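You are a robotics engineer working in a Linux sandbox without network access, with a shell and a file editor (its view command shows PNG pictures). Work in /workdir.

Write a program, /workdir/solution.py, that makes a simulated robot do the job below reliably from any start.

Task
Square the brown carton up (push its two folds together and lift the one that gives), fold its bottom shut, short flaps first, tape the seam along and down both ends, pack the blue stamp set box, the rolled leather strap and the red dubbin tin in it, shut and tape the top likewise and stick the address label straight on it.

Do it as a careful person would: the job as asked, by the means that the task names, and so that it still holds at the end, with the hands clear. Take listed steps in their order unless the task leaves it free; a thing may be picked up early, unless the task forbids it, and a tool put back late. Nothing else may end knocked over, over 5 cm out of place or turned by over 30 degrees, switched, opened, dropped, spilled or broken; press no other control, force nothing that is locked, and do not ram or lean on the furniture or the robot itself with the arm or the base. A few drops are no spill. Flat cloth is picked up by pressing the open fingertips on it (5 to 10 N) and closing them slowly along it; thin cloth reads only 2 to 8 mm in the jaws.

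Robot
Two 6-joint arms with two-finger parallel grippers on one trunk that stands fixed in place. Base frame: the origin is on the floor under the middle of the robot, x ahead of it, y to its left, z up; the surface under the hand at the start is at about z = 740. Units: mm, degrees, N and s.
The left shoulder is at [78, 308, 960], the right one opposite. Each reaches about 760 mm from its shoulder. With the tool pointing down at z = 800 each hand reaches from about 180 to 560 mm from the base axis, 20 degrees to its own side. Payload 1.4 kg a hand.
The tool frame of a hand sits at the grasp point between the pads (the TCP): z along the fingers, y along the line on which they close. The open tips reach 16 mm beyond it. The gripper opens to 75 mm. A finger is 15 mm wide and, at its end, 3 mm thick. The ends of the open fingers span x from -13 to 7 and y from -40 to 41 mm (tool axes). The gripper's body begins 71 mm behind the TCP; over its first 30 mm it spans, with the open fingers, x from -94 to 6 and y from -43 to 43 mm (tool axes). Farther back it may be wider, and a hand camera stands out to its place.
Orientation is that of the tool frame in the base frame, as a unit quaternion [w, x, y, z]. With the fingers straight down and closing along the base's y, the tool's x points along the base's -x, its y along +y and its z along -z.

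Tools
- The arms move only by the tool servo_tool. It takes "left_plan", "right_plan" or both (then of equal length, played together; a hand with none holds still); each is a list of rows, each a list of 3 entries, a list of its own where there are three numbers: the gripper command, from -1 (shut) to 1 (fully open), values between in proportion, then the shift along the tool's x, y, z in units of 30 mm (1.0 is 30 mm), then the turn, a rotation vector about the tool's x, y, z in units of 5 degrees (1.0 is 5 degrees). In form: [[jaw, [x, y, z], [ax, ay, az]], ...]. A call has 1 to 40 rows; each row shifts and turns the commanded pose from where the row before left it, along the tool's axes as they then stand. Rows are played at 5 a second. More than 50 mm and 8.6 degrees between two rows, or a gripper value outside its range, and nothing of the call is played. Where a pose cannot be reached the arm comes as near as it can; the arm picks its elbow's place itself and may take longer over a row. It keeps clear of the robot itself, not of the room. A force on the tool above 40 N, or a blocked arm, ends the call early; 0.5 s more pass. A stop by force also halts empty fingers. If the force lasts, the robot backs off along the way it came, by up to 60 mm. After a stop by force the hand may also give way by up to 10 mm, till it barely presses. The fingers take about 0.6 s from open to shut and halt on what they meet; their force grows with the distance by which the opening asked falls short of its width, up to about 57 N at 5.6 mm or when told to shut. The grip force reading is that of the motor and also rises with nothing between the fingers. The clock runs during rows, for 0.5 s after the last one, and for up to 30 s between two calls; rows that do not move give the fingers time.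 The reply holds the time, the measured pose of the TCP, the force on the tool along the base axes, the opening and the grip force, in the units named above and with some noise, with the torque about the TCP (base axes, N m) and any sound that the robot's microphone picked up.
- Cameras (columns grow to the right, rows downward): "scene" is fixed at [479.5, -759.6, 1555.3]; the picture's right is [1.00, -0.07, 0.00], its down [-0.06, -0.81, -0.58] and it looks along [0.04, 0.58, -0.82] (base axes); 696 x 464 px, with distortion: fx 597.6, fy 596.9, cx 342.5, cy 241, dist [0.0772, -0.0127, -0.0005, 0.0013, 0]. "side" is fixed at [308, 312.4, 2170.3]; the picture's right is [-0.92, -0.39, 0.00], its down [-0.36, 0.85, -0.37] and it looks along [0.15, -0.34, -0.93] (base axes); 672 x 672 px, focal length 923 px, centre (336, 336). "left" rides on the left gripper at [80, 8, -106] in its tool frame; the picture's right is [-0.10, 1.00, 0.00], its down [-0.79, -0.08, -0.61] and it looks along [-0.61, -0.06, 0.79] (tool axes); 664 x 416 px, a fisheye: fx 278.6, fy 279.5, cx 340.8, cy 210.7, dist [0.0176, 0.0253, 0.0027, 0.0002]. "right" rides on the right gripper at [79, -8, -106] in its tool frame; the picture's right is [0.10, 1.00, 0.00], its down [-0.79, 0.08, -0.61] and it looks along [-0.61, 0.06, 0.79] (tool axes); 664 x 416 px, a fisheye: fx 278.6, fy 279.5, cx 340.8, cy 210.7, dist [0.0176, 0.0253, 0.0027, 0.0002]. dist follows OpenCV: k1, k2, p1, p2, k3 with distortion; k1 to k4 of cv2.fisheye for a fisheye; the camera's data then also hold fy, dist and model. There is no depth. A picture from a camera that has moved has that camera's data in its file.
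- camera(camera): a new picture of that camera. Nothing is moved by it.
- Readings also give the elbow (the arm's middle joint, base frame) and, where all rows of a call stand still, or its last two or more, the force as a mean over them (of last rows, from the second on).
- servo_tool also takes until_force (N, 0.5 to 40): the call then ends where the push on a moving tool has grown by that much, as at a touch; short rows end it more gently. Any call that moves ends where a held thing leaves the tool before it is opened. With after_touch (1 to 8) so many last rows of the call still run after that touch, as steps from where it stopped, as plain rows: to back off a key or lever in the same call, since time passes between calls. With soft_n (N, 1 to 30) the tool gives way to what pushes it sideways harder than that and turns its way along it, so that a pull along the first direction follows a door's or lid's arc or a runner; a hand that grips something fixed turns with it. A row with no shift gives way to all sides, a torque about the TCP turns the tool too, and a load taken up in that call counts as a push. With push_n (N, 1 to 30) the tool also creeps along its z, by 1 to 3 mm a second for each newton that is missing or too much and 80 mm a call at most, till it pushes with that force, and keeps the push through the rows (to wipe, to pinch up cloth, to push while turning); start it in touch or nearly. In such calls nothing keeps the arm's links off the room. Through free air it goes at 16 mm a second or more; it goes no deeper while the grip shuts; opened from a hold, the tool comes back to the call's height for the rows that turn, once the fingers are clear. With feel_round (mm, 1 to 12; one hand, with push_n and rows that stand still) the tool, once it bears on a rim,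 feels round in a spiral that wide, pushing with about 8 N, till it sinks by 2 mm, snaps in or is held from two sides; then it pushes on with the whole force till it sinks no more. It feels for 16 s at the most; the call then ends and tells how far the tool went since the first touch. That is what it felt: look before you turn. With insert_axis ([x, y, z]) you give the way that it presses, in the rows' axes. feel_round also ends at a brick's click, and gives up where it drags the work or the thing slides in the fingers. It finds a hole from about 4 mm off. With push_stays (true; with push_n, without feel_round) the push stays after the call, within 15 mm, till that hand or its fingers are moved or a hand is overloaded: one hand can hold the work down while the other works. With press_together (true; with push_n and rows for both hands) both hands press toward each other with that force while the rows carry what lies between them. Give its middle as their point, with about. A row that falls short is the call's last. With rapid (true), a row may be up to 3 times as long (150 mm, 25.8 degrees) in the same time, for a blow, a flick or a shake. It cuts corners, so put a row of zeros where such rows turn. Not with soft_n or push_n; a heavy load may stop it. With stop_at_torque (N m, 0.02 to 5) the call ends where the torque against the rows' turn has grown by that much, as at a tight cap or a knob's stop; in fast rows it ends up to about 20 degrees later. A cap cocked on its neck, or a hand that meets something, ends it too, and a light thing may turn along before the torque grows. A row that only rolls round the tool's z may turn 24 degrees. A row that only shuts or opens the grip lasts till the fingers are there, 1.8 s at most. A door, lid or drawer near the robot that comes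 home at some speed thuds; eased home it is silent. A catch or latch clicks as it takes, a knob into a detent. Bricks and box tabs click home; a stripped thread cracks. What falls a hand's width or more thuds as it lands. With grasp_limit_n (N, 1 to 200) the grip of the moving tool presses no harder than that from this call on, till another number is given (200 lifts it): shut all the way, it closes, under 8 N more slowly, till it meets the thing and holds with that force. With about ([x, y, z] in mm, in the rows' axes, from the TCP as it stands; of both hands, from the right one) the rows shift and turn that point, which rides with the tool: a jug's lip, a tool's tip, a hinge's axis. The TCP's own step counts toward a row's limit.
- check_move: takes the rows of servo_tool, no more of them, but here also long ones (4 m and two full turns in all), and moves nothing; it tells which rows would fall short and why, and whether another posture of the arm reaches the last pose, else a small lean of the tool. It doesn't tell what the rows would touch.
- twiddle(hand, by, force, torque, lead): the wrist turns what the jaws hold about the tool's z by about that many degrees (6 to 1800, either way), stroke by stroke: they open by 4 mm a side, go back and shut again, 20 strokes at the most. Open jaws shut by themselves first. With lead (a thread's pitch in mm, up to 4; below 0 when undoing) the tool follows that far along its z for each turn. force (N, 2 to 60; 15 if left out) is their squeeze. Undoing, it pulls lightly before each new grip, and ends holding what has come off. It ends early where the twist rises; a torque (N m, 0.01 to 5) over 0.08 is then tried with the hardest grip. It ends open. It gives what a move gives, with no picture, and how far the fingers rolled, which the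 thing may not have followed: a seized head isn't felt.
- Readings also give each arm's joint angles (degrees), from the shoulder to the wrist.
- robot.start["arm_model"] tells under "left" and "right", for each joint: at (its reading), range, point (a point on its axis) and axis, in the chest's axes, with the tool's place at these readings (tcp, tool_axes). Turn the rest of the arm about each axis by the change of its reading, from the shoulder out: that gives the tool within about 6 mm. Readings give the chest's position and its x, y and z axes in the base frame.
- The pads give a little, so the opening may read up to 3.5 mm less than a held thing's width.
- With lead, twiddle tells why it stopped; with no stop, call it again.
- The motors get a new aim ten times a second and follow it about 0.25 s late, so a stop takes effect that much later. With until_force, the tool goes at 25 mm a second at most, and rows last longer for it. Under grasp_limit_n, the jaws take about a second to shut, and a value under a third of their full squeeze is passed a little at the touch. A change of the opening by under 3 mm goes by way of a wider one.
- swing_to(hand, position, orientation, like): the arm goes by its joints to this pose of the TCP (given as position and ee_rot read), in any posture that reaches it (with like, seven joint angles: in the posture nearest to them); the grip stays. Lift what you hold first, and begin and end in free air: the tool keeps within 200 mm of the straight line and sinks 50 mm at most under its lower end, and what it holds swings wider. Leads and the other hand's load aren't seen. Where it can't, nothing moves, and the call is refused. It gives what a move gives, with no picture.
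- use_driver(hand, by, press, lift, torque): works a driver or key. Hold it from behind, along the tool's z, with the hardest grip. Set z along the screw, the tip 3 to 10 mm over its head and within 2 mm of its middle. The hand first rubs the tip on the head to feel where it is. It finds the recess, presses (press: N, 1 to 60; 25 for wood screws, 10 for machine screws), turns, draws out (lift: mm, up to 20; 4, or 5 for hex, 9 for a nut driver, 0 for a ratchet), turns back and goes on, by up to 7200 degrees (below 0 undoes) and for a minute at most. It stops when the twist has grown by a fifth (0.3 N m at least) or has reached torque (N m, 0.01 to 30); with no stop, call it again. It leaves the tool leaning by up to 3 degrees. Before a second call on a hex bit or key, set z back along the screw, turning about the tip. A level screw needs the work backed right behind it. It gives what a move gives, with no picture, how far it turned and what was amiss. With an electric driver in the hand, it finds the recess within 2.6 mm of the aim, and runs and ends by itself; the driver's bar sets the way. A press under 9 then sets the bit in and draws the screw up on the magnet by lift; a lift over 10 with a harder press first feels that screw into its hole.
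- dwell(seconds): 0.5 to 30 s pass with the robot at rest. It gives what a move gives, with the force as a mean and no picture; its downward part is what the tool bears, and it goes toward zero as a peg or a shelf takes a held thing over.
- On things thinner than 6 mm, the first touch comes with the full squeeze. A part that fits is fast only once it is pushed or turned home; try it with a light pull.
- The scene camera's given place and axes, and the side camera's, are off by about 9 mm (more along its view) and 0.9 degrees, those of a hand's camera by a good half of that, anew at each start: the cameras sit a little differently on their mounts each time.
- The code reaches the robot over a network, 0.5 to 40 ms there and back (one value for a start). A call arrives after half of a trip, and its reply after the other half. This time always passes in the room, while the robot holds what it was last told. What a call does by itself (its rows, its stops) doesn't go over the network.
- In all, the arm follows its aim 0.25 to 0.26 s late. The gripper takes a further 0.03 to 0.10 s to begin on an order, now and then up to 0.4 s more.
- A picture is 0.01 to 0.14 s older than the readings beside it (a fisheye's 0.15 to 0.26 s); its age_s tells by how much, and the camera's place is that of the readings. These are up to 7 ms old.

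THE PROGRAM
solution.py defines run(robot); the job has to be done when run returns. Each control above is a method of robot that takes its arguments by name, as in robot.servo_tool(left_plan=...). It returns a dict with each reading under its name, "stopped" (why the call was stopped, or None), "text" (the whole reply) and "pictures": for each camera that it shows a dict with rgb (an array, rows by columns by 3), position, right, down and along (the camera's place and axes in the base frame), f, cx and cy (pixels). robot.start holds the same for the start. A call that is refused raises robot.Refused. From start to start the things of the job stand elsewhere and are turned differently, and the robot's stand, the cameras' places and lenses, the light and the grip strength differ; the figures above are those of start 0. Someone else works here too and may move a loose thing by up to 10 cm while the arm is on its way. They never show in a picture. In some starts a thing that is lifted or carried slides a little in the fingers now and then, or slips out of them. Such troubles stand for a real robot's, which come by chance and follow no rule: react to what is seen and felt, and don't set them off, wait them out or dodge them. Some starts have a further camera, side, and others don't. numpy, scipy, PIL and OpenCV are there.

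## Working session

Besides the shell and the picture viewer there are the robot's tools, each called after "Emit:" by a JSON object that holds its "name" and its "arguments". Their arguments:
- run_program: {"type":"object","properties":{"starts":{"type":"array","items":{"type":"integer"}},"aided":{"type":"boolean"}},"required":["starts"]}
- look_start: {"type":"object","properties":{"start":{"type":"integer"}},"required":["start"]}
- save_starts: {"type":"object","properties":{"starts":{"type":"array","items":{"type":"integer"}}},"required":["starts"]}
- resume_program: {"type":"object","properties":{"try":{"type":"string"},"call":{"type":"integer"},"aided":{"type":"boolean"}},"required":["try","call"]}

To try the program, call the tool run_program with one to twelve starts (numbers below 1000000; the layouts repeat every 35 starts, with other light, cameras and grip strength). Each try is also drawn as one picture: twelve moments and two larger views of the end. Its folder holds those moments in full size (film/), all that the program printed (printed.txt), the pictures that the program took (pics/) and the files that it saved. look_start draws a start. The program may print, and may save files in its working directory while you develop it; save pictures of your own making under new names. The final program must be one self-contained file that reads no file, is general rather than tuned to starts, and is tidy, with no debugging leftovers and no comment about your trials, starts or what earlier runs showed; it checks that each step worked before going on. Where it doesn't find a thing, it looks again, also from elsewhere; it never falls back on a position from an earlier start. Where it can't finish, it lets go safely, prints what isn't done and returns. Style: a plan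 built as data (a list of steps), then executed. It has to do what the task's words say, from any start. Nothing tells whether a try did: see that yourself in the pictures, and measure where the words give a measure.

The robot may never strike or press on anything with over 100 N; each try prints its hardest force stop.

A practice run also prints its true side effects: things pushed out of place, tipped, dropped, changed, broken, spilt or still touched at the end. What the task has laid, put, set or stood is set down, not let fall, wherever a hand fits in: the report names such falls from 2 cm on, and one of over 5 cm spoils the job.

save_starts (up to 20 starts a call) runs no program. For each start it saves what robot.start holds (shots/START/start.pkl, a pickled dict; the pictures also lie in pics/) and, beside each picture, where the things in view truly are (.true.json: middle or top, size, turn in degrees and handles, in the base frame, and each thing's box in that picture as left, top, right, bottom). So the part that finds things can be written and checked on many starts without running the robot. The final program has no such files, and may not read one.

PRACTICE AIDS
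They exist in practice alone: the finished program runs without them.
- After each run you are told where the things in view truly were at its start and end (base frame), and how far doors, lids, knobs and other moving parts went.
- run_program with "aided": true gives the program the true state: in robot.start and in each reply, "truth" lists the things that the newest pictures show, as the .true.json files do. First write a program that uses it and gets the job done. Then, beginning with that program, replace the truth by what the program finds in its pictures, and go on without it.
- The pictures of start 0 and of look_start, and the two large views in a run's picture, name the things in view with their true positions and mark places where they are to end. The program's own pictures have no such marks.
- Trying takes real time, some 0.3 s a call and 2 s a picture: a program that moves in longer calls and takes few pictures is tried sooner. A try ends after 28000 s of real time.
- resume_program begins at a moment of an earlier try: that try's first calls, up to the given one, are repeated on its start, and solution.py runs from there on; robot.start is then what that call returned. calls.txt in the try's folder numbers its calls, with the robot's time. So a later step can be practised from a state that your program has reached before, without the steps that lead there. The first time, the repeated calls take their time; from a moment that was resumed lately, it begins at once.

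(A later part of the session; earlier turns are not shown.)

```bash
cd /workdir && wc -l src/*.py && head -c 9000 runs/057_start3/out.txt
```

```text
   220 src/a_geo.py
    47 src/b_cam.py
    13 src/build.py
   279 src/c_rig.py
   115 src/d_cal.py
    59 src/dry.py
    27 src/dry_extra.py
   237 src/e_see.py
    10 src/ed.py
   410 src/f_job.py
   336 src/g_job.py
    78 src/h_plan.py
    20 src/lib.py
    15 src/mont.py
    22 src/o1.py
    17 src/o2.py
    12 src/o3.py
    16 src/o4.py
    15 src/o5.py
     8 src/o6.py
    22 src/opt.py
    20 src/show.py
    11 src/t1.py
    26 src/t_cal.py
    30 src/t_col.py
    15 src/t_col2.py
     6 src/t_gun.py
     9 src/t_hand.py
    17 src/t_lay.py
    24 src/t_orth.py
    24 src/t_see.py
     5 src/x_hand.py
    19 src/x_lab.py
    23 src/x_lab2.py
    22 src/x_self.py
    16 src/x_slip.py
    15 src/x_sq.py
   104 src/z_dev.py
  2364 total
  see 48 flat carton 521,-117,5 ev 65,71 
  see 48 tape gun 561,-529,-20 ev 81,97 
  see 48 label 643,163,-4 ev 93,97 
  see 48 tray 479,175,0 ev 69,80 
  see 48 stamp set box 526,175,0 ev 65,96 
  see 48 dubbin tin 439,133,0 ev 87,88 
  see 48 leather strap 438,219,0 ev 98,84 
DONE 0 find the things call 49 t=77
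  see 56 flat carton 521,-117,5 ev 70,70 
    57 push_fold l e-1,1,0,0,0,1 F-3,1,1 w0/40 r e0,1,0,0,0,1 F0,0,1 w0/37
    59 push_fold l e0,-1,1,0,0,0 F-1,0,1 w0/39 r e0,1,1,0,0,1 F0,1,1 w0/36
    61 go l e-2,2,-2,0,0,0 F-4,4,3 w0/40 r e-1,1,-2,0,0,-1 F4,-3,-2 w0/36
    62 go l e-3,1,-2,1,0,0 F-1,16,14 w0/39 r e0,2,-2,0,0,-1 F1,-20,0 w0/37
    63 go l e-3,1,-2,1,0,0 F-1,17,12 w0/39 r e0,3,-1,0,0,0 F4,-20,1 w0/37
    64 go l e-2,2,-2,1,0,0 F0,7,10 w0/39 r e0,4,1,1,0,0 F3,-8,-1 w0/36
    65 go l e-2,2,-2,1,0,0 F1,6,9 w0/39 r e0,2,0,0,0,0 F2,-5,3 w0/37
    66 go l e-2,2,-2,1,1,0 F1,4,8 w0/39 r e0,3,1,1,0,0 F1,-3,2 w0/37
    67 go l e-4,0,-1,0,0,-1 F-5,5,-1 w0/40 r e1,4,0,1,0,0 F6,-3,1 w0/37
    68 feel_down r e1,3,0,1,-1,1 F4,-2,1 w0/36
    69 feel_down r e2,3,0,1,-1,1 F4,-3,1 w0/36
    70 feel_down r e2,3,1,1,-1,1 F4,-3,2 w0/37
    71 feel_down r e3,3,1,1,-1,1 F4,-2,2 w0/37
    72 feel_down r e3,3,1,1,-1,1 F4,-2,3 w0/37
    73 lean_over r e2,3,-1,1,-1,1 F-2,-3,1 w0/36
    74 lean_over l e0,1,-1,0,0,0 F2,-1,-1 w0/40
    75 lean_over r e-10,2,-5,1,2,0 F3,0,0 w0/37
    77 lean_over r e-2,0,-1,0,0,0 F-4,1,0 w0/37
    78 lean_over r e-4,2,-2,0,1,0 F3,-1,1 w0/37
  see 85 carton 457,-206,13,8,0,-4,0,1 ev 10 NO | 419,-54,742 y-78 t0 lw=36
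  see 85 carton 430,-119,12,53,0,1,1,0 ev 62  | 419,-54,742 y-78 t0 lw=36
  see 92 carton 430,-121,12,53,1,0,0,-1 ev 54  | 419,-54,742 y-78 t0 lw=36
    93 push_fold l e-3,0,1,-1,1,0 F0,1,1 w0/36 r e-1,1,0,0,0,0 F-2,0,1 w27/0
    95 push_fold l e1,-2,4,-1,0,0 F-2,6,12 w0/36 r e-1,0,0,0,0,0 F-1,0,1 w27/0
    99 go l e0,0,3,-1,0,-1 F-2,10,21 w0/36 r e-3,1,-1,0,1,-1 F3,-1,-1 w27/0
    100 go l e11,-20,4,-4,-4,-1 F-2,2,6 w0/36 r e-32,55,22,16,8,0 F0,-1,1 w27/0
    101 go l e11,-20,4,-4,-4,-1 F-2,2,6 w0/36 r e-34,58,23,17,9,0 F0,0,0 w27/0
    102 go l e12,-18,4,-4,-4,0 F1,-2,7 w0/36 r e-15,27,9,8,4,0 F-1,1,0 w27/0
    103 go l e12,-18,4,-4,-4,0 F0,-2,7 w0/36 r e-14,23,5,7,3,0 F2,0,-1 w27/0
    104 go l e11,-17,4,-4,-3,0 F2,-4,8 w0/35 r e-4,9,1,2,1,1 F-2,2,0 w27/0
    105 go l e1,4,-6,2,-1,-1 F0,0,-1 w0/36 r e0,2,0,0,-1,1 F1,0,-2 w27/0
  see 112 carton 432,-100,2,49,2,0,0,0 ev 23 NO | 422,-60,742 y-80 t0
  see 112 carton 432,-141,10,87,-1,-1,-1,2 ev 59  | 422,-60,742 y-80 t0
  see 119 carton 433,-141,10,87,2,0,-1,3 ev 57  | 422,-60,742 y-80 t0
    120 push_fold l e-3,2,-2,0,1,1 F0,0,0 w0/39 r e-3,1,1,0,1,0 F0,0,1 w0/36
    122 push_fold l e0,-2,5,-1,0,-1 F0,3,6 w0/39 r e2,-2,0,0,0,0 F0,0,1 w0/37
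    126 go l e1,-4,3,-1,0,0 F-2,7,18 w0/39 r e-1,3,0,0,0,0 F3,-2,0 w0/36
    127 go l e9,-20,4,-4,-3,0 F0,5,11 w0/39 r e-18,40,3,10,4,0 F3,-9,-1 w0/36
    128 go l e12,-22,5,-4,-4,0 F-2,4,5 w0/39 r e-38,71,10,19,9,-1 F1,0,-1 w0/37
    129 go l e13,-20,5,-4,-3,1 F1,-3,7 w0/40 r e-17,31,3,8,4,-1 F4,0,-1 w0/36
    130 go l e13,-20,5,-4,-3,1 F0,-2,7 w0/39 r e-12,26,2,7,3,0 F0,-2,-1 w0/37
    131 go l e12,-18,4,-4,-3,1 F0,-4,8 w0/39 r e-4,8,0,2,1,1 F-1,2,0 w0/37
    132 go l e1,4,-6,2,-1,0 F0,-1,-1 w0/39 r e0,4,2,1,0,1 F4,0,0 w0/37
  see 139 carton 430,-137,8,87,2,1,-4,2 ev 56  | 423,-56,742 y-82 t0
  see 146 carton 430,-137,8,87,4,2,-4,3 ev 54  | 423,-56,742 y-82 t0
    147 push_fold l e-2,1,-1,0,1,1 F0,0,1 w0/40 r e-3,2,0,0,1,0 F0,0,1 w0/33
    149 push_fold l e-1,-3,5,-1,0,-1 F-3,4,8 w0/40 r e2,0,1,0,-1,0 F-1,0,1 w0/34
    153 go l e0,-1,3,-1,0,0 F-3,10,21 w0/39 r e-4,3,2,0,1,1 F2,-2,-1 w0/34
    154 go l e10,-22,4,-4,-3,0 F-2,2,5 w0/39 r e-32,67,17,18,7,2 F1,0,0 w0/34
    155 go l e10,-22,4,-4,-3,0 F-2,2,6 w0/39 r e-38,71,18,20,9,1 F-1,-1,-2 w0/34
    156 go l e11,-20,4,-4,-3,0 F2,-2,8 w0/40 r e-20,33,6,9,5,0 F0,-1,0 w0/34
    157 go l e11,-20,4,-4,-3,1 F1,-2,8 w0/39 r e-13,24,4,7,3,1 F0,0,0 w0/34
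    158 go l e10,-18,4,-4,-3,1 F2,-4,9 w0/39 r e-4,8,2,2,0,1 F-1,0,2 w0/34
    159 go l e2,3,-7,2,-1,0 F0,0,-2 w0/40 r e2,3,2,0,-1,1 F1,-1,-1 w0/34
  see 166 carton 438,-148,7,88,2,5,-10,7 ev 56  | 431,-63,742 y-83 t0
  see 173 carton 438,-145,6,87,6,2,-12,5 ev 52  | 431,-63,742 y-83 t0
    174 push_fold l e-2,2,-2,0,1,0 F-1,1,0 w0/40 r e-3,1,1,0,1,0 F0,0,1 w0/35
    176 push_fold l e1,-4,5,-2,0,-1 F-1,4,8 w0/39 r e2,-1,0,0,0,0 F0,0,1 w0/35
    180 go l e1,-3,4,0,1,1 F-3,6,14 w0/40 r e-1,2,3,1,0,1 F2,-1,-1 w0/35
    181 go l e5,-16,4,-2,-2,1 F0,4,8 w0/40 r e-26,68,13,18,6,0 F2,0,-1 w0/35
    182 go l e5,-16,4,-2,-2,1 F-1,3,10 w0/40 r e-31,72,14,19,7,0 F0,0,-1 w0/35
    183 go l e7,-14,5,-2,-2,1 F1,0,12 w0/40 r e-15,34,6,9,3,0 F1,0,-2 w0/35
    184 go l e6,-14,5,-3,-2,1 F1,-2,10 w0/40 r e-9,26,4,7,2,0 F0,-1,0 w0/35
    185 go l e6,-13,4,-2,-1,1 F1,-2,10 w0/39 r e-3,9,2,2,0,1 F1,0,0 w0/35
    186 go l e2,5,-6,2,-1,0 F0,-1,0 w0/40 r e2,3,1,1,-1,1 F0,0,-1 w0/36
Could not square the carton up: the carton does not stay square.
    188 withdraw r e1,3,1,0,0,0 F0,1,-2 w0/35
    191 withdraw l e1,1,-2,0,0,-1 F0,0,-1 w0/39
  see 199 carton 439,-147,7,87,5,0,-14,5 ev 61  | 433,-65,742 y-83 t0
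  see 206 carton 439,-147,7,87,5,1,-14,4 ev 53  | 433,-65,742 y-83 t0
    207 push_fold l e-1,2,-1,0,1,0 F-1,0,1 w0/35 r e-2,2,1,0,0,0 F0,0,1 w0/37
    209 push_fold l e1,-4,5,-2,0,-1 F-1,3,7 w0/35 r e2,-1,1,0,0,0 F0,0,2 w0/36
    213 go l e0,-1,3,0,1,0 F-2,8,18 w0/35 r e1,1,4,0,0,1 F2,-1,0 w0/36
    214 go l e4,-15,4,-2,-1,0 F-3,4,11 w0/35 r e-26,68,14,18,5,0 F2,-1,0 w0/36
    215 go l e4,-15,4,-2,-1,0 F-2,4,9 w0/34 r e-32,72,15,19,7,0 F0,-1,-1 w0/36
    216 go l e6,-13,5,-3,-1,1 F1,-1,12 w0/35 r e-15,33,7,9,3,0 F0,1,-1 w0/36
    217 go l e6,-13,5,-3,-1,1 F1,-1,10 w0/35 r e-10,26,5,7,2,1 F2,-2,-1 w0/37
    218 go l e5,-12,4,-2,-1,1 F1,-4,9 w0/35 r e-3,10,2,2,0,1 F0,0,2 w0/36
    219 go l e0,5,-7,2,0,0 F1,0,-2 w0/34 r e2,4,1,0,-1,1 F0,0,0 w0/37
  see 226 carton 438,-149,7,87,5,0,-14,3 ev 56  | 432,-67,742 y-83 t0
  see 233 carton 438,-149,7,87,5,0,-15,3 ev 50  | 432,-67,742 y-83 t0
    234 push_fold l e-1,2,-2,0,1,0 F-1,-1,2 w0/37 r e-3,3,2,0,1,0 F0,-1,1 w0/37
    236 push_fold l e1,-4,6,-2,0,-1 F-3,2,6 w0/36 r e2,-2,1,0,0,0 F1,0,1 w0/37
    240 go l e0,-1,4,-1,1,0 F-2,8,17 w0/37 r e-4,4,0,1,1,1 F3,-1,-1 w0/36
    241 go l e4,-14,4,-2,-1,0 F0,4,9 w0/37 r e-30,68,11,18,7,0 F0,-1,0 w0/37
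    242 go l e4,-14,4,-2,-1,0 F0,4,10 w0/37 r e-35,72,12,20,8,0 F0,-1,-1 w0/37
    243 go l e6,-12,4,-2,-2,0 F0,-1,10 w0/36 r e-17,33,5,9,4,-1 F0,1,-1 w0/36
    244 go l e6,-12,4,-2,-1,0 F0,-1,10 w0/37 r e-11,26,3,7,2,1 F1,0,-1 w0/37
    245 go l e5,-11,4,-2,-1,1 F-1,-3,8 w0/36 r e-3,10,2,2,1,1 F0,0,1 w0/36
    246 go l e0,5,-8,2,0,0 F0,0,-2 w0/36 r e2,4,2,1,-1,1 F0,0,-1 w0/37
  see 253 carton 439,-153,7,88,2,-1,-18,5 ev 59  | 431,-69,742 y-83 t0
  see 260 carton 437,-151,7,87,7,1,-17,2 ev 52  | 431,-69,742 y-83 t0
    261 push_fold l e-2,1,-1,0,1,0 F-2,1,1 w0/36 r e-3,3,3,0,1,0 F0,0,1 w0/37
    263 push_fold l e0,-3,5,-2,0,-1 F-2,3,6 w0/37 r e3,-2,0,-1,0,0 F0,0,1 w0/37
    267 go l e0,-2,4,-1,0,0 F-3,9,18 w0/37 r e-3,4,0,1,1,1 F2,-1,-1 w0/37
    268 go l e6,-15,4,-2,-2,0 F-5,7,11 w0/36 r e-18,44,4,11,4,0 F4,-8,0 w0/37
    269 go l e6,-15,4,-2,-2,0 F-3,6,9 w0/36 r e-34,73,11,19,8,-1 F1,-1,-2 w0/37
    270 go l e8,-13,5,-2,-2,0 F-1,-1,9 w0/37 r e-17,34,4,9,4,0 F0,0,-1 w0/37
    271 go l e8,-13,5,-2,-2,0 F-2,0,10 w0/36 r e-10,27,3,7,3,0 F0,0,-1 w0/37
    272 go l e7,-12,5,-2,-2,1 F2,-4,10 w0/36 r e-3,10,2,2,1,1 F0,0,1 w0/37
    273 go l e0,5,-7,2,-1,0 F0,0,-1 w0/36 r e1,5,2,1,0,1 F0,0,0 w0/37
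  see 280 carton 441,-156,7,88,5,0,-18,2 ev 56  | 435,-71,742 y-83 t0
  see 287 carton 442,-156,6,87,2,1,-21,4 ev 55  | 435,-71,742 y-83 t0
    288 push_fold l e-2,2,-2,0,0,0 F0,0,0 w0/33 r e-3,3,3,0,1,0 F1,1,1 w0/33
    290 push_fold l e0,-4,5,-2,0,-1 F-2,5,8 w0/33 r e2,-1,0,0,0,-1 F0,0,1 w0/33
    294 go l e0,-1,3,0,1,1 F-2,8,17 w0/33 r e-2,2,0,0,0,1 F3,-1,-1 w0/33
    295 go l e5,-15,4,-2,-1,1 F-2,4,8 w0/33 r e-25,67,11,18,6,0 F0,0,0 w0/33
    296 go l e5,-15,4,-2,-1,1 F-2,4,10 w0/34 r e-32,72,12,19,7,0 F0,0,-1 w0/34
    297 go l e7,-13,5,-2,-1,1 F-1,-3,8 w0/34 r e-15,33,4,8,4,0 F0,0,-1 w0/33
    298 go l e7,-13,5,-2,-1,1 F-1,-1,10 w0/33 r e-9,27,5,7,2,1 F3,-2,0 w0/34
    299 go l e6,-12,5,-2,-1,1 F0,-4,8 w0/33 r e-3,10,3,2,0,1 F1,1,2 w0/33
    300 go l e1,5,-7,2,0,0 F0,0,-1 w0/33 r e2,4,3,0,-1,1 F0,0,-1 w0/34
  see 307 carton 443,-157,7,88,1,0,-20,3 ev 58  | 437,-73,742 y-83 t0
  see 314 carton 444,-159,6,88,2,1,-20,3 ev 58  | 437,-73,742 y-83 t0
    315 push_fold l e-1,3,-2,0,0,0 F-2,0,1 w0/35 r e-3,3,3,0,0,0 F0,0,1 w0/35
    317 push_fold l e1,-3,6,-2,-1,-1 F-1,3,7 w0/36 r e1,-1,0,0,0,0 F1,0,1 w0/36
    321 go l e0,-2,4,-1,1,1 F-2,7,16 w0/36 r e-3,4,2,1,0,1 F2,-1,-1 w0/36
    322 go l e3,-16,4,-2,0,1 F0,4,10 w0/36 r e-27,69,14,18,6,0 F0,0,0 w0/36
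    323 go l e3,-16,4,-2,-1,1 F-1,4,9 w0/36 r e-34,74,13,20,8,-1 F1,0,-1 w0/35
    324 go l e5,-13,5,-3,0,1 F1,-3,9 w0/35 r
```

```bash
cd /workdir && cat src/f_job.py
```

```text
from e_see import *
# ---------------------------------------------------------------------------------------------- looking about

# Stops of the left and right hand: x, y, z, yaw, pitch, roll.
SURVEY = [((330, 200, 960, 0, 0, 0), (330, -330, 960, 0, 0, 0)), ((380, 200, 900, 0, 0, 45), (400, -300, 900, 0, 0, -45)),
          ((380, 220, 900, 0, 0, -50), (400, -300, 900, 0, 0, 60)), ((420, 280, 920, 25, 25, 0), (420, -130, 930, 35, 10, 0)),
          ((470, 220, 930, 0, 25, 0), (470, -230, 1000, 60, 35, 0)), ((480, 150, 900, 0, 45, 60), (500, -300, 920, 30, 35, -70)),
          ((400, 80, 930, -30, 10, 0), (480, -420, 920, -10, 25, 0)), ((480, -70, 950, -45, 35, 0), (330, -520, 950, -20, 0, 0)),
          ((450, -30, 920, -90, 30, 0), (380, -500, 920, -75, 30, 0)), ((440, -150, 990, -60, 45, 0), (440, -560, 940, -10, 22, 0)),
          ((480, -80, 960, -60, 40, -50), (400, -480, 880, 0, 0, 90))]
# Where a thing is sought when it is not where it was last seen: the middle and the reach of (x, y, yaw).
HAUNTS = {'flat carton': ((450, -130, 0), (200, 240, 35)), 'tape gun': ((480, -520, 10), (200, 260, 70)),
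          'label': ((570, 110, -10), (200, 240, 55)), 'tray': ((400, 120, 0), (200, 240, 30)),
          'stamp set box': ((440, 20, 0), (230, 380, 90)), 'dubbin tin': ((420, 20, 0), (230, 380, 0)),
          'leather strap': ((420, 20, 0), (230, 380, 0))}
WORK = np.array([475.0, -240, 27])  # where both hands reach all round the carton
TURNING = np.array([465.0, -275, 8])
PACKING = np.array([475.0, -275, 30])
SIGHT = turn(Y, 16) @ shift(-80, 0, 106)  # the tool, from a line of sight that passes the fingers


class Job:
    """The rig, and what is known about the things on the table."""

    def __init__(self, robot):
        self.rig = Rig(robot)
        self.left, self.right = self.rig.arms
        self.shapes, self.places = dict(SHAPES), {}
        self.guises = {name: [shape] for name, shape in SHAPES.items()}  # the ways in which each thing may be lying
        self.holding, self.grasp = {}, {}
        self.gun_home = self.brace = None

    def note(self, name, place, shape=None):
        self.shapes[name] = shape or self.shapes[name]
        self.places[name] = np.array(place, float)
        self.rig.room[name] = self.shapes[name].blocks(self.places[name])

    def frame(self, name):
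        return self.shapes[name].frame(self.places[name])

    def hold(self, arm, name, grasp, body):
        self.holding[arm], self.grasp[arm], arm.held = name, grasp, carry(inv(grasp), body)
        self.guises[name] = [SHAPES[name], *GUISES.get(name, ())]
        self.rig.room.pop(name, None)

    def let_go(self, arm):
        """Notes that what a hand held now lies under it."""
        name, T = self.holding.pop(arm), arm.here @ inv(self.grasp[arm])
        arm.held, arm.weight = NOTHING, NO_FORCE
        self.note(name, np.r_[origin(T)[:2], yaw_of(T)])

    def behind_carton(self, points, eyes):
        line = points[..., None, :] + unit(eyes - points)[..., None, :] * np.arange(20, 320, 12)[:, None]
        return off_blocks(vec(*np.moveaxis(line, -1, 0), 6), self.rig.room.get('carton', [])).min(-1) < 0

    def rest(self, arm):
        self.rig.travel(arm, shift(290, 400 if arm is self.left else -450, 980) @ aim(0, 10))

    def watch(self, arm, target, distance=260, slant=20, side=0 * Z, away_from=None):
        """Turns a hand's camera on a point: from near where the hand is, from one side, or from well away from a place."""
        yaw, pitch, roll, share = every(np.arange(-120, 121, 15), slant + np.array([0, -12, 12, 24]), (0, -40, 40), (1, 0.85, 1.2))
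        eyes = pose(target) @ aim(yaw, pitch, roll) @ shift(z=-distance * share)
        poses = eyes @ SIGHT
        cost = norm(arm.joints(poses) - arm.q) / 12 + np.abs(pitch - slant) / 4 + np.abs(share - 1) * 20
        cost += 30 * self.behind_carton(target, origin(eyes)) + 40 * norm(eyes[:, :3, 2] + side)
        if away_from is not None:
            cost -= np.minimum(norm(origin(poses) - away_from), 200) / 8
        self.rig.travel(arm, poses[self.rig.choose(arm, poses[:, None], cost, opening=75)], None if arm.held.size else 75)

    def match(self, shape, views, guess, reach, tries):
        """Fits a shape in the views that show most of where it may be. Gives how sure the fit is, and the place."""
        def best(points):
            return sorted(views, key=lambda v: -np.multiply(*v.sample(v.open, points[None])).mean())[:6]
        if tries > 400:
            area = patch(*(guess[:2] + np.outer(np.linspace(-1, 1, 5), reach[:2])).T, TABLE + 30)
            guess, reach = shape.fit(best(area), guess, reach, tries), np.minimum(reach, 15)
        corners = shape.outline(guess)[:, 0]
        views = [v for v in best(corners) if isinstance(shape, Carton) or not self.behind_carton(corners.mean(0), origin(v.T))]
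        if not views:
            return 0, guess
        place = shape.fit(views, guess, reach)
        edges, colour = shape.evidence(place, views)
        return min(1.5 * edges, colour) if shape.marks else edges, place

    def search(self, name, views, guess, reach, tries=400):
        """Tells whether a thing is within reach of a guessed place, and notes where."""
        best = 0.42
        for shape in self.guises[name]:
            sureness, place = self.match(shape, views, np.array(guess, float), np.array(reach, float), tries)
            if sureness > best:
                self.note(name, place, shape)
                best = sureness
            if best > 0.8:
                break
        return best > 0.42

    def zones(self, name):
        """Where to seek a thing, the likeliest place first: a guess, a reach and a number of tries for each."""
        before = self.places.get(name)
        if name == 'carton':
            shear = 80 if self.shapes[name] is OPENED else 12
            return [(before, (25, 25, 10, 12, 6, 6, 6, 6), 400), (before, (120, 120, 35, shear, 3, 3, 3, 3), 3000),
                    (before, (30, 30, 12, 6, 60, 60, 60, 60), 3000)]
        middle, wide = HAUNTS[name]
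        near = [(before, np.minimum(wide, (20, 20, 8)), 400), (before, (130, 130, 180 if name in GUISES else 35), 3000)]
        return near * (before is not None) + [(middle, wide, 3000)]

    def find(self, name, arms, views=None):
        """Looks for a thing where it was, then wherever it may be, then from elsewhere. Tells how far it has moved."""
        before, zones = self.places.get(name), self.zones(name)
        for attempt in range(4):
            views = views or [study(v) for v in self.rig.look(*arms)]
            if any(self.search(name, views, *zone) for zone in zones):
                moved = self.places[name] - (self.places[name] if before is None else before)
                return norm(moved[:3] * [1, 1, 2])
            target = zones[-1 if attempt > 1 else 0][0][:2]
            for arm in arms if attempt < 3 else ():
                self.watch(arm, np.r_[target, TABLE + 40], 360, 30, away_from=origin(arm.goal))
            views = None
        raise Failed(f'the {name} is nowhere to be seen')

    def find_again(self, name):
        """Looks for a thing if it has been lost."""
        if name not in self.rig.room:
            x, y, _ = self.places[name]
            arm = self.left if y > 0 else self.right
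            self.watch(arm, vec(x, y, TABLE + 40), 300, 10)
            self.find(name, [arm])

    def approach(self, name, arms, go):
        """Lets go() bring the hands up to a thing until the thing proves to be still in its place."""
        for _ in range(4):
            go()
            ready = [arm.goal for arm in arms]
            if self.find(name, arms) < 10 and all(arm.goal is T for arm, T in zip(arms, ready)):
                return
        raise Failed(f'the {name} keeps moving')

    def find_carton(self):
        for arm in self.rig.arms:
            self.watch(arm, origin(self.frame('carton')), 380, 45)
        self.find('carton', self.rig.arms)
        return self.places['carton']


def survey(job):
    rig, views = job.rig, []
    for number, stops in enumerate(SURVEY):
        ways = {arm: np.linspace(*arm.joints(np.array([arm.goal, shift(*stop[:3]) @ aim(*stop[3:])])), 6)[1:]
                for arm, stop in zip(rig.arms, stops)}
        rig.move({arm: arm.true_tool(q, arm.loads(), arm.flaws) for arm, q in ways.items()}, step=45)
        views += rig.look(*rig.arms, fixed=number in (0, 8))
    support = calibrate(rig, views)
    require(np.median(support) > 60, 'the cameras do not agree')
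    views = [study(v) for v in views]
    for name in HAUNTS:
        job.find(name, [job.right if HAUNTS[name][0][1] < 0 else job.left], views)


# ----------------------------------------------------------------------------------- squaring and turning over

def clear_spot(job):
    """Where the carton can be opened and leant over without touching anything, as near the work place as can be."""
    x, y, yaw = job.places['flat carton']
    spots = vec(*every(np.clip(x, 430, 480) + np.array([0, -20]), y - np.arange(40, 171, 10), np.clip(yaw + np.arange(-20, 21, 10), 0, 20)))
    leant = OPENED.outline(np.c_[spots, np.tile([-45, 0, 0, 0, 0], (len(spots), 1))]).reshape(len(spots), -1, 3)
    others = [b for name in HAUNTS if name != 'flat carton' for b in job.rig.room[name]]
    gaps = off_blocks(np.pad(leant, ((0, 0), (0, 0), (0, 1))), others).min(-1)
    return spots[np.argmax(np.minimum(gaps, 35) * 10 - norm((spots - WORK) * [1, 1, 3]))]


def upper_fold(angle):
    """Where the right fold is, from the middle of the wall on the table, when the end walls have risen by the angle."""
    return shift(0, -(LONG - 2) - (2 * WIDE - 4) * cos(angle), 4 + (2 * WIDE - 4) * sin(angle))


def square_up(job):
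    for height in (0, 2, -2, 4, 1):
        if 'carton' in job.places and job.find_carton()[3] < 13:
            return
        push_folds(job, 'carton' if 'carton' in job.places else 'flat carton', height)
    raise Failed('the carton does not stay square')


def push_folds(job, name, height):
    """Pushes the folds together with the fingertips, and lifts the right one if it gives.

    If the carton is already ajar, so are the right jaws: one fingertip pushes the fold, the other is over the upper wall.
    """
    rig, left, right = job.rig, job.left, job.right
    lean, pitch, roll = every((-16, -8, 0, 8), (5, 15, 25, 35, 45), (0, -15, 15, -30, 30))
    axes = {left: turn(X, -35 - lean) @ aim(0, pitch, roll), right: turn(X, 22 + lean) @ aim(0, pitch, roll)}
    cost = (np.abs(lean) + pitch + np.abs(roll)) / 4
    angle, share, gap, lift = np.array([(2, 0, 9, 90), (2, 0, 9, 14), (2, 0, 8, 0), (2, 0, -3, 0), (9, 0, -3, 0), (25, 0, -3, 0),
                                        (42, 0, -3, 0), (60, 0, -3, 0), (70, 0, -3, 0), (80, .5, -3, 0), (90, 1, -3, 0),
                                        *((angle, 1, -3, 0) for angle in (105, 120, 135))]).T
    ways, openings = {}, {}

    def lay_out():
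        start, shear = np.split(np.r_[job.places[name], 90][:4], [3])
        x, y, yaw = (start + np.outer(share, clear_spot(job) - start)).T
        ajar = 10 / np.maximum(axes[right][:, 2, 1], 0.2) * (shear < 75)
        tips = {left: (shift(0, LONG + gap, 5 + lift + 4 * (angle > 65)), 3, 0 * ajar),
                right: (shift(0, -gap, height + lift) @ upper_fold(np.maximum(angle, 90 - shear) if shear < 75 else angle),
                        np.where(ajar, ajar / 2, -3), ajar)}
        for arm, (way, edge, opening) in tips.items():
            paths = spot(x, y, TABLE, yaw) @ way @ (axes[arm] @ shift(y=edge) @ BY_TIP)[:, None]
            best = rig.choose(arm, paths, cost + 20 * (opening > 45), opening=opening.min(), touching=4, ignore=[name], other=NOTHING)
            ways[arm], openings[arm] = paths[best], opening[best]

    def come():
        lay_out()
        for arm in rig.arms:
            rig.travel(arm, ways[arm][0], openings[arm])

    def go(part, push, hold, step):
        """Tells by how much the hands are too far apart: they are held back unless the fold gives."""
        rig.move({arm: path[part] for arm, path in ways.items()}, {left: -0.7 * push * along - hold * Z, right: push * along}, step=step)
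        return (change(left.goal, left.here) - change(right.goal, right.here))[:3] @ along
    job.approach(name, rig.arms, come)
    lay_out()
    along = job.frame(name)[:3, 1]
    rig.move({arm: path[1] for arm, path in ways.items()}, step=25, settle=1, openings=openings)
    rig.move({arm: path[2] for arm, path in ways.items()}, step=6, settle=3)
    apart = [go(*part) for part in ((3, 1, 2, 4), (3, 20, 9, 4), (4, 20, 9, 4), (4, 7, 6, 4), (slice(5, 7), 7, 6, 8))]
    if min(apart) < -25 or apart[-1] > apart[1] + 12:
        go(slice(5, 2, -1), 2, 4, 8)
        go(slice(2, None, -1), 0, 0, 15)
        return
    go(7, 4, 4, 8)
    go(slice(8, 11), 3, 0, 10)
    del rig.room[name]
    job.note('carton', np.r_[clear_spot(job), np.zeros(5)], OPENED)
    job.guises['carton'] = [OPENED]
    lean_over(job, origin(ways[right][10:]))


def lean_over(job, arc):
    """Bearing on the upper fold, bends the end walls well past upright, so that they spring back to square."""
    rig, left, right = job.rig, job.left, job.right
    along = job.frame('carton')[:3, 1]
    rig.feel_down(right, shift(z=-20) @ right.goal, 4)
    rig.move({}, {right: 2.5 * along - 6 * Z})
    rig.move({left: [pose(30 * along + 25 * Z) @ left.goal, pose(170 * along + 100 * Z) @ left.goal]}, {left: 0 * Z}, step=30)
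    path = pose(arc - arc[0]) @ right.goal
    rig.move({right: path[1:]}, step=10)
    rig.wait(5)
    rig.move({right: path[-2::-1]}, {right: -1 * Z}, step=14)
    rig.move({right: pose(origin(path[0]) + 35 * Z - 25 * along) @ aim(0, 30)}, {right: 0 * Z})


def put_carton(job, shape, destination, within=30):
    """Sees to it that the carton lies this way up at about this place."""
    place = job.find_carton()
    if job.shapes['carton'] is not shape or norm((place[:3] - destination) * [1, 1, 3]) > within:
        carry_carton(job, shape, destination)
        place = job.find_carton()
    require(job.shapes['carton'] is shape, 'the carton has not turned over')
    job.guises['carton'] = [shape]
    require(norm((place[:3] - destination) * [1, 1, 3]) <= within, 'the carton is not in its place')


def carrying_paths(job, shape, destination):
    """The ways of both hands, and of the middles of the end walls that they squeeze."""
    rig, left, right = job.rig, job.left, job.right
    carton, place = job.shapes['carton'], job.places['carton']
    angle, lift, out, back, gap = np.array([
        (0, 0, 0, 0, 25), (0, 0, 0, 0, 10), (0, 0, 0, 0, 0), (0, 16, 0, 0, 0), (0, 18, .5, 0, 0), (0, 18, 1, 0, 0),
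        *((angle, 18, 1, 0, 0) for angle in range(15, 91, 15)), (90, 18, 1, .5, 0), (90, 16, 1, 1, 0), (90, 1, 1, 1, 0),
        (90, 1, 1, 1, 3), (90, 1, 1, 1, 25)]).T
    angle, midway = (0 * angle, (place[:3] + destination) / 2) if shape is carton else (angle, TURNING)
    points = apply(inv(carton.frame(place)), carton.outline(place).reshape(-1, 3))
    x, y, yaw = (place[:3] + np.outer(out, midway - place[:3]) + np.outer(back, destination - midway)).T
    frames = spot(x, y, TABLE + lift - apply(turn(Y, angle), points)[..., 2].min(-1), yaw) @ turn(Y, angle)
    walls = frames @ inv(carton.frame(place)) @ carton.parts(place)[[1, 3], None] @ shift(2 + gap)
    spin, tilt = every(np.arange(0, 360, 10), (15, 25, 35, 42))
    around, lean = (a[:, None] for a in every(np.arange(-10, 81, 10), (32, 29, 26)))
    pivots = turn(Y, -around) @ turn(X, lean - 0.5 * (yaw - TURNING[2])) @ aim() @ shift(2, -40, -15)
    ways = {left: walls[0] @ (turn(X, spin) @ aim(180, 90 - tilt) @ BY_TIP)[:, None], right: pose(origin(walls[1])) @ turn(Z, yaw) @ pivots}
    costs, swept = {left: tilt / 4, right: -2 * lean[:, 0]}, [block(frames, points.min(0), points.max(0))]
    context = dict(opening=75, touching=14, ignore=['carton'], also=swept, other=NOTHING)
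    return {arm: T[rig.choose(arm, T, costs[arm], **context)] for arm, T in ways.items()}, origin(walls)


def carry_carton(job, shape, destination):
    """Lifts the carton by its end walls and sets it down, if need be a quarter turn on, with its near side up.

    The left hand's two fingertips turn it; one of the right hand's is the pivot.
    """
    rig, left, right = job.rig, job.left, job.right

    def come():
        for arm, path in carrying_paths(job, shape, destination)[0].items():
            rig.travel(arm, path[0], 75)
    job.approach('carton', rig.arms, come)
    carton, place = job.shapes['carton'], job.places['carton']
    job.guises['carton'] = list({carton, shape})
    come()
    paths, walls = carrying_paths(job, shape, destination)
    for first, last, force, step in ((1, 2, 0, 12), (2, 3, 0, 4), (2, 3, 12, 4), (3, 12, 12, 10), (12, 15, 12, 9), (15, 16, 0, 1), (16, 17, 0, 12)):
        inward = force * unit(walls[1, last - 1] - walls[0, last - 1])
        rig.move({arm: path[first:last] for arm, path in paths.items()}, {left: inward, right: -inward}, step=step, settle=first == 1)
    job.note('carton', np.r_[destination, place[3], place[4:] * (shape is carton)], shape)


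# ------------------------------------------------------------------------------------------------ the tape gun

ROLLER = np.array([142.0, -51, 0])
GUN_BALLS = np.array([(x, -16, 0, 17) for x in range(-140, -30, 25)] + [(*p, 30) for p in circle(26, 0, 37, 11, 6)]
                     + [(105, -30, -10, 18), (140, -48, 14, 14), (140, -48, -14, 14)], float)
CARRYING_GRASPS = shift(np.array([-64] * 6 + [-85]), -16.5, 0) @ aim(0, np.array([0, 10, 20, 30, 40, 50, 50]))
TAPING_GRASPS = shift(-42, -16.5, 0) @ aim(0, np.array([15]), 180)
GUN_STAND = spot(385, -605, 769, 42) @ shift(42, 16.5)


def take_gun(job, grasps):
    rig, arm = job.rig, job.right

    def way_in():
        paths = shift(z=np.array([75, 30, 0])) @ job.frame('tape gun') @ grasps[:, None]
        return paths[rig.choose(arm, paths, np.arange(len(grasps)) * 6, opening=60, touching=14, ignore=['tape gun'])]
    job.approach('tape gun', [arm], lambda: rig.travel(arm, way_in()[0], 60))
    path = way_in()
    rig.move({arm: path[1:]}, step=20, settle=2)
    rig.jaws({arm: 0})
    require(15 < arm.width < 28, 'the tape gun is not in the hand')
    hold_gun(job, inv(job.frame('tape gun')) @ path[-1])
    job.gun_home = job.gun_home or (job.frame('tape gun'), job.grasp[arm])
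    rig.move({arm: shift(z=45) @ arm.goal}, step=10)


def hold_gun(job, grasp):
    job.hold(job.right, 'tape gun', grasp, GUN_BALLS)
    job.right.weight = -4.2 * Z, apply(inv(grasp), (15, 0, 0))


def seat_of_gun(view, tool):
    """The taping grasp as it now is, from the outline of the red disc in the tape roll."""
    view.arms = NOTHING
    red = cv2.morphologyEx((study(view).colours['red'] > 0).astype(np.uint8), cv2.MORPH_OPEN, np.ones((7, 7)))
    outlines = cv2.findContours(red, cv2.RETR_EXTERNAL, cv2.CHAIN_APPROX_NONE)[0]
    require(outlines, 'the tape gun is not in the hand')
    disc, slid = cv2.convexHull(max(outlines, key=cv2.contourArea)), np.zeros(4)

    def grasp(x):
        return TAPING_GRASPS[0] @ shift(*x[:3]) @ turn(Y, x[3])

    def pixels(x):
        return view.project(apply(tool @ inv(grasp(x)), circle(37, 23.5, 37, 11, 60)))[0]

    def misfit(x):
        return np.r_[[cv2.pointPolygonTest(disc, tuple(uv), True) for uv in pixels(x)[shown]], x / (5, 1.5, 1, 8)]
    for _ in range(3):
        shown = pixels(slid)[:, 1] > 12
        slid = least_squares(lambda x: misfit(x - 100), slid + 100, loss='soft_l1', diff_step=1e-3).x - 100
    require(shown.sum() > 10 and np.median(np.abs(misfit(slid))) < 2, 'the tape gun sits askew')
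    return grasp(slid)


def check_gun(job):
    arm = job.right
    hold_gun(job, seat_of_gun(job.rig.look(arm, fixed=False)[0], arm.here))


def lay_gun(job, T):
    rig, arm = job.rig, job.right
    down = T @ job.grasp[arm]
    rig.travel(arm, shift(z=45) @ down, step=30, settle=1)
    rig.move({arm: shift(z=1) @ down}, step=8)
    job.let_go(arm)
    rig.jaws({arm: 60})
    rig.move({arm: shift(z=70) @ down}, step=20)


def park_gun(job):
    job.find_again('tape gun')
    if norm(change(job.frame('tape gun'), GUN_STAND) * [1, 1, 1, 2, 2, 2]) > 25:
        take_gun(job, CARRYING_GRASPS)
        lay_gun(job, GUN_STAND)


def slide_carton(job, distance):
    """Draws the shut carton to the left with two fingertips on its top."""
    rig, left = job.rig, job.left
    job.rest(job.right)
    tips = job.frame('carton') @ shift(0, 30, TOP) @ aim(*every((-90, -105, -120), (25, 35, 45, 55))) @ BY_TIP
    paths = shift(0, distance * np.array([0, 0, 1, 1]), np.array([40, 0, 0, 40])) @ tips[:, None]
    path = paths[rig.choose(left, paths, opening=75, ignore=['carton'])]
    rig.travel(left, path[0], 75)
    for T, push in zip(path[1:], (-12 * Z, 5 * Y - 12 * Z, 0 * Z)):
        rig.move({left: T}, {left: push}, step=8)
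    job.note('carton', job.places['carton'] + distance * np.eye(8)[1])
    job.find_carton()


def return_gun(job):
    if not job.gun_home:
        return
    home, grasp = job.gun_home
    distances = np.arange(0, 200, 10)
    for _ in range(3):
        gaps = off_blocks(carry(shift(y=-distances) @ home, GUN_BALLS), job.rig.room['carton']).min(-1)
        if gaps[0] > 30:
            break
        require(job.shapes['carton'] is UPRIGHT and job.places['carton'][4:].min() > 75, 'the carton is in the way')
        slide_carton(job, distances[np.argmax(np.minimum(gaps, 55))])
    park_gun(job)
    take_gun(job, grasp[None])
    lay_gun(job, home)
    require(job.find('tape gun', [job.right]) < 35, 'the tape gun is not back in its place')
```

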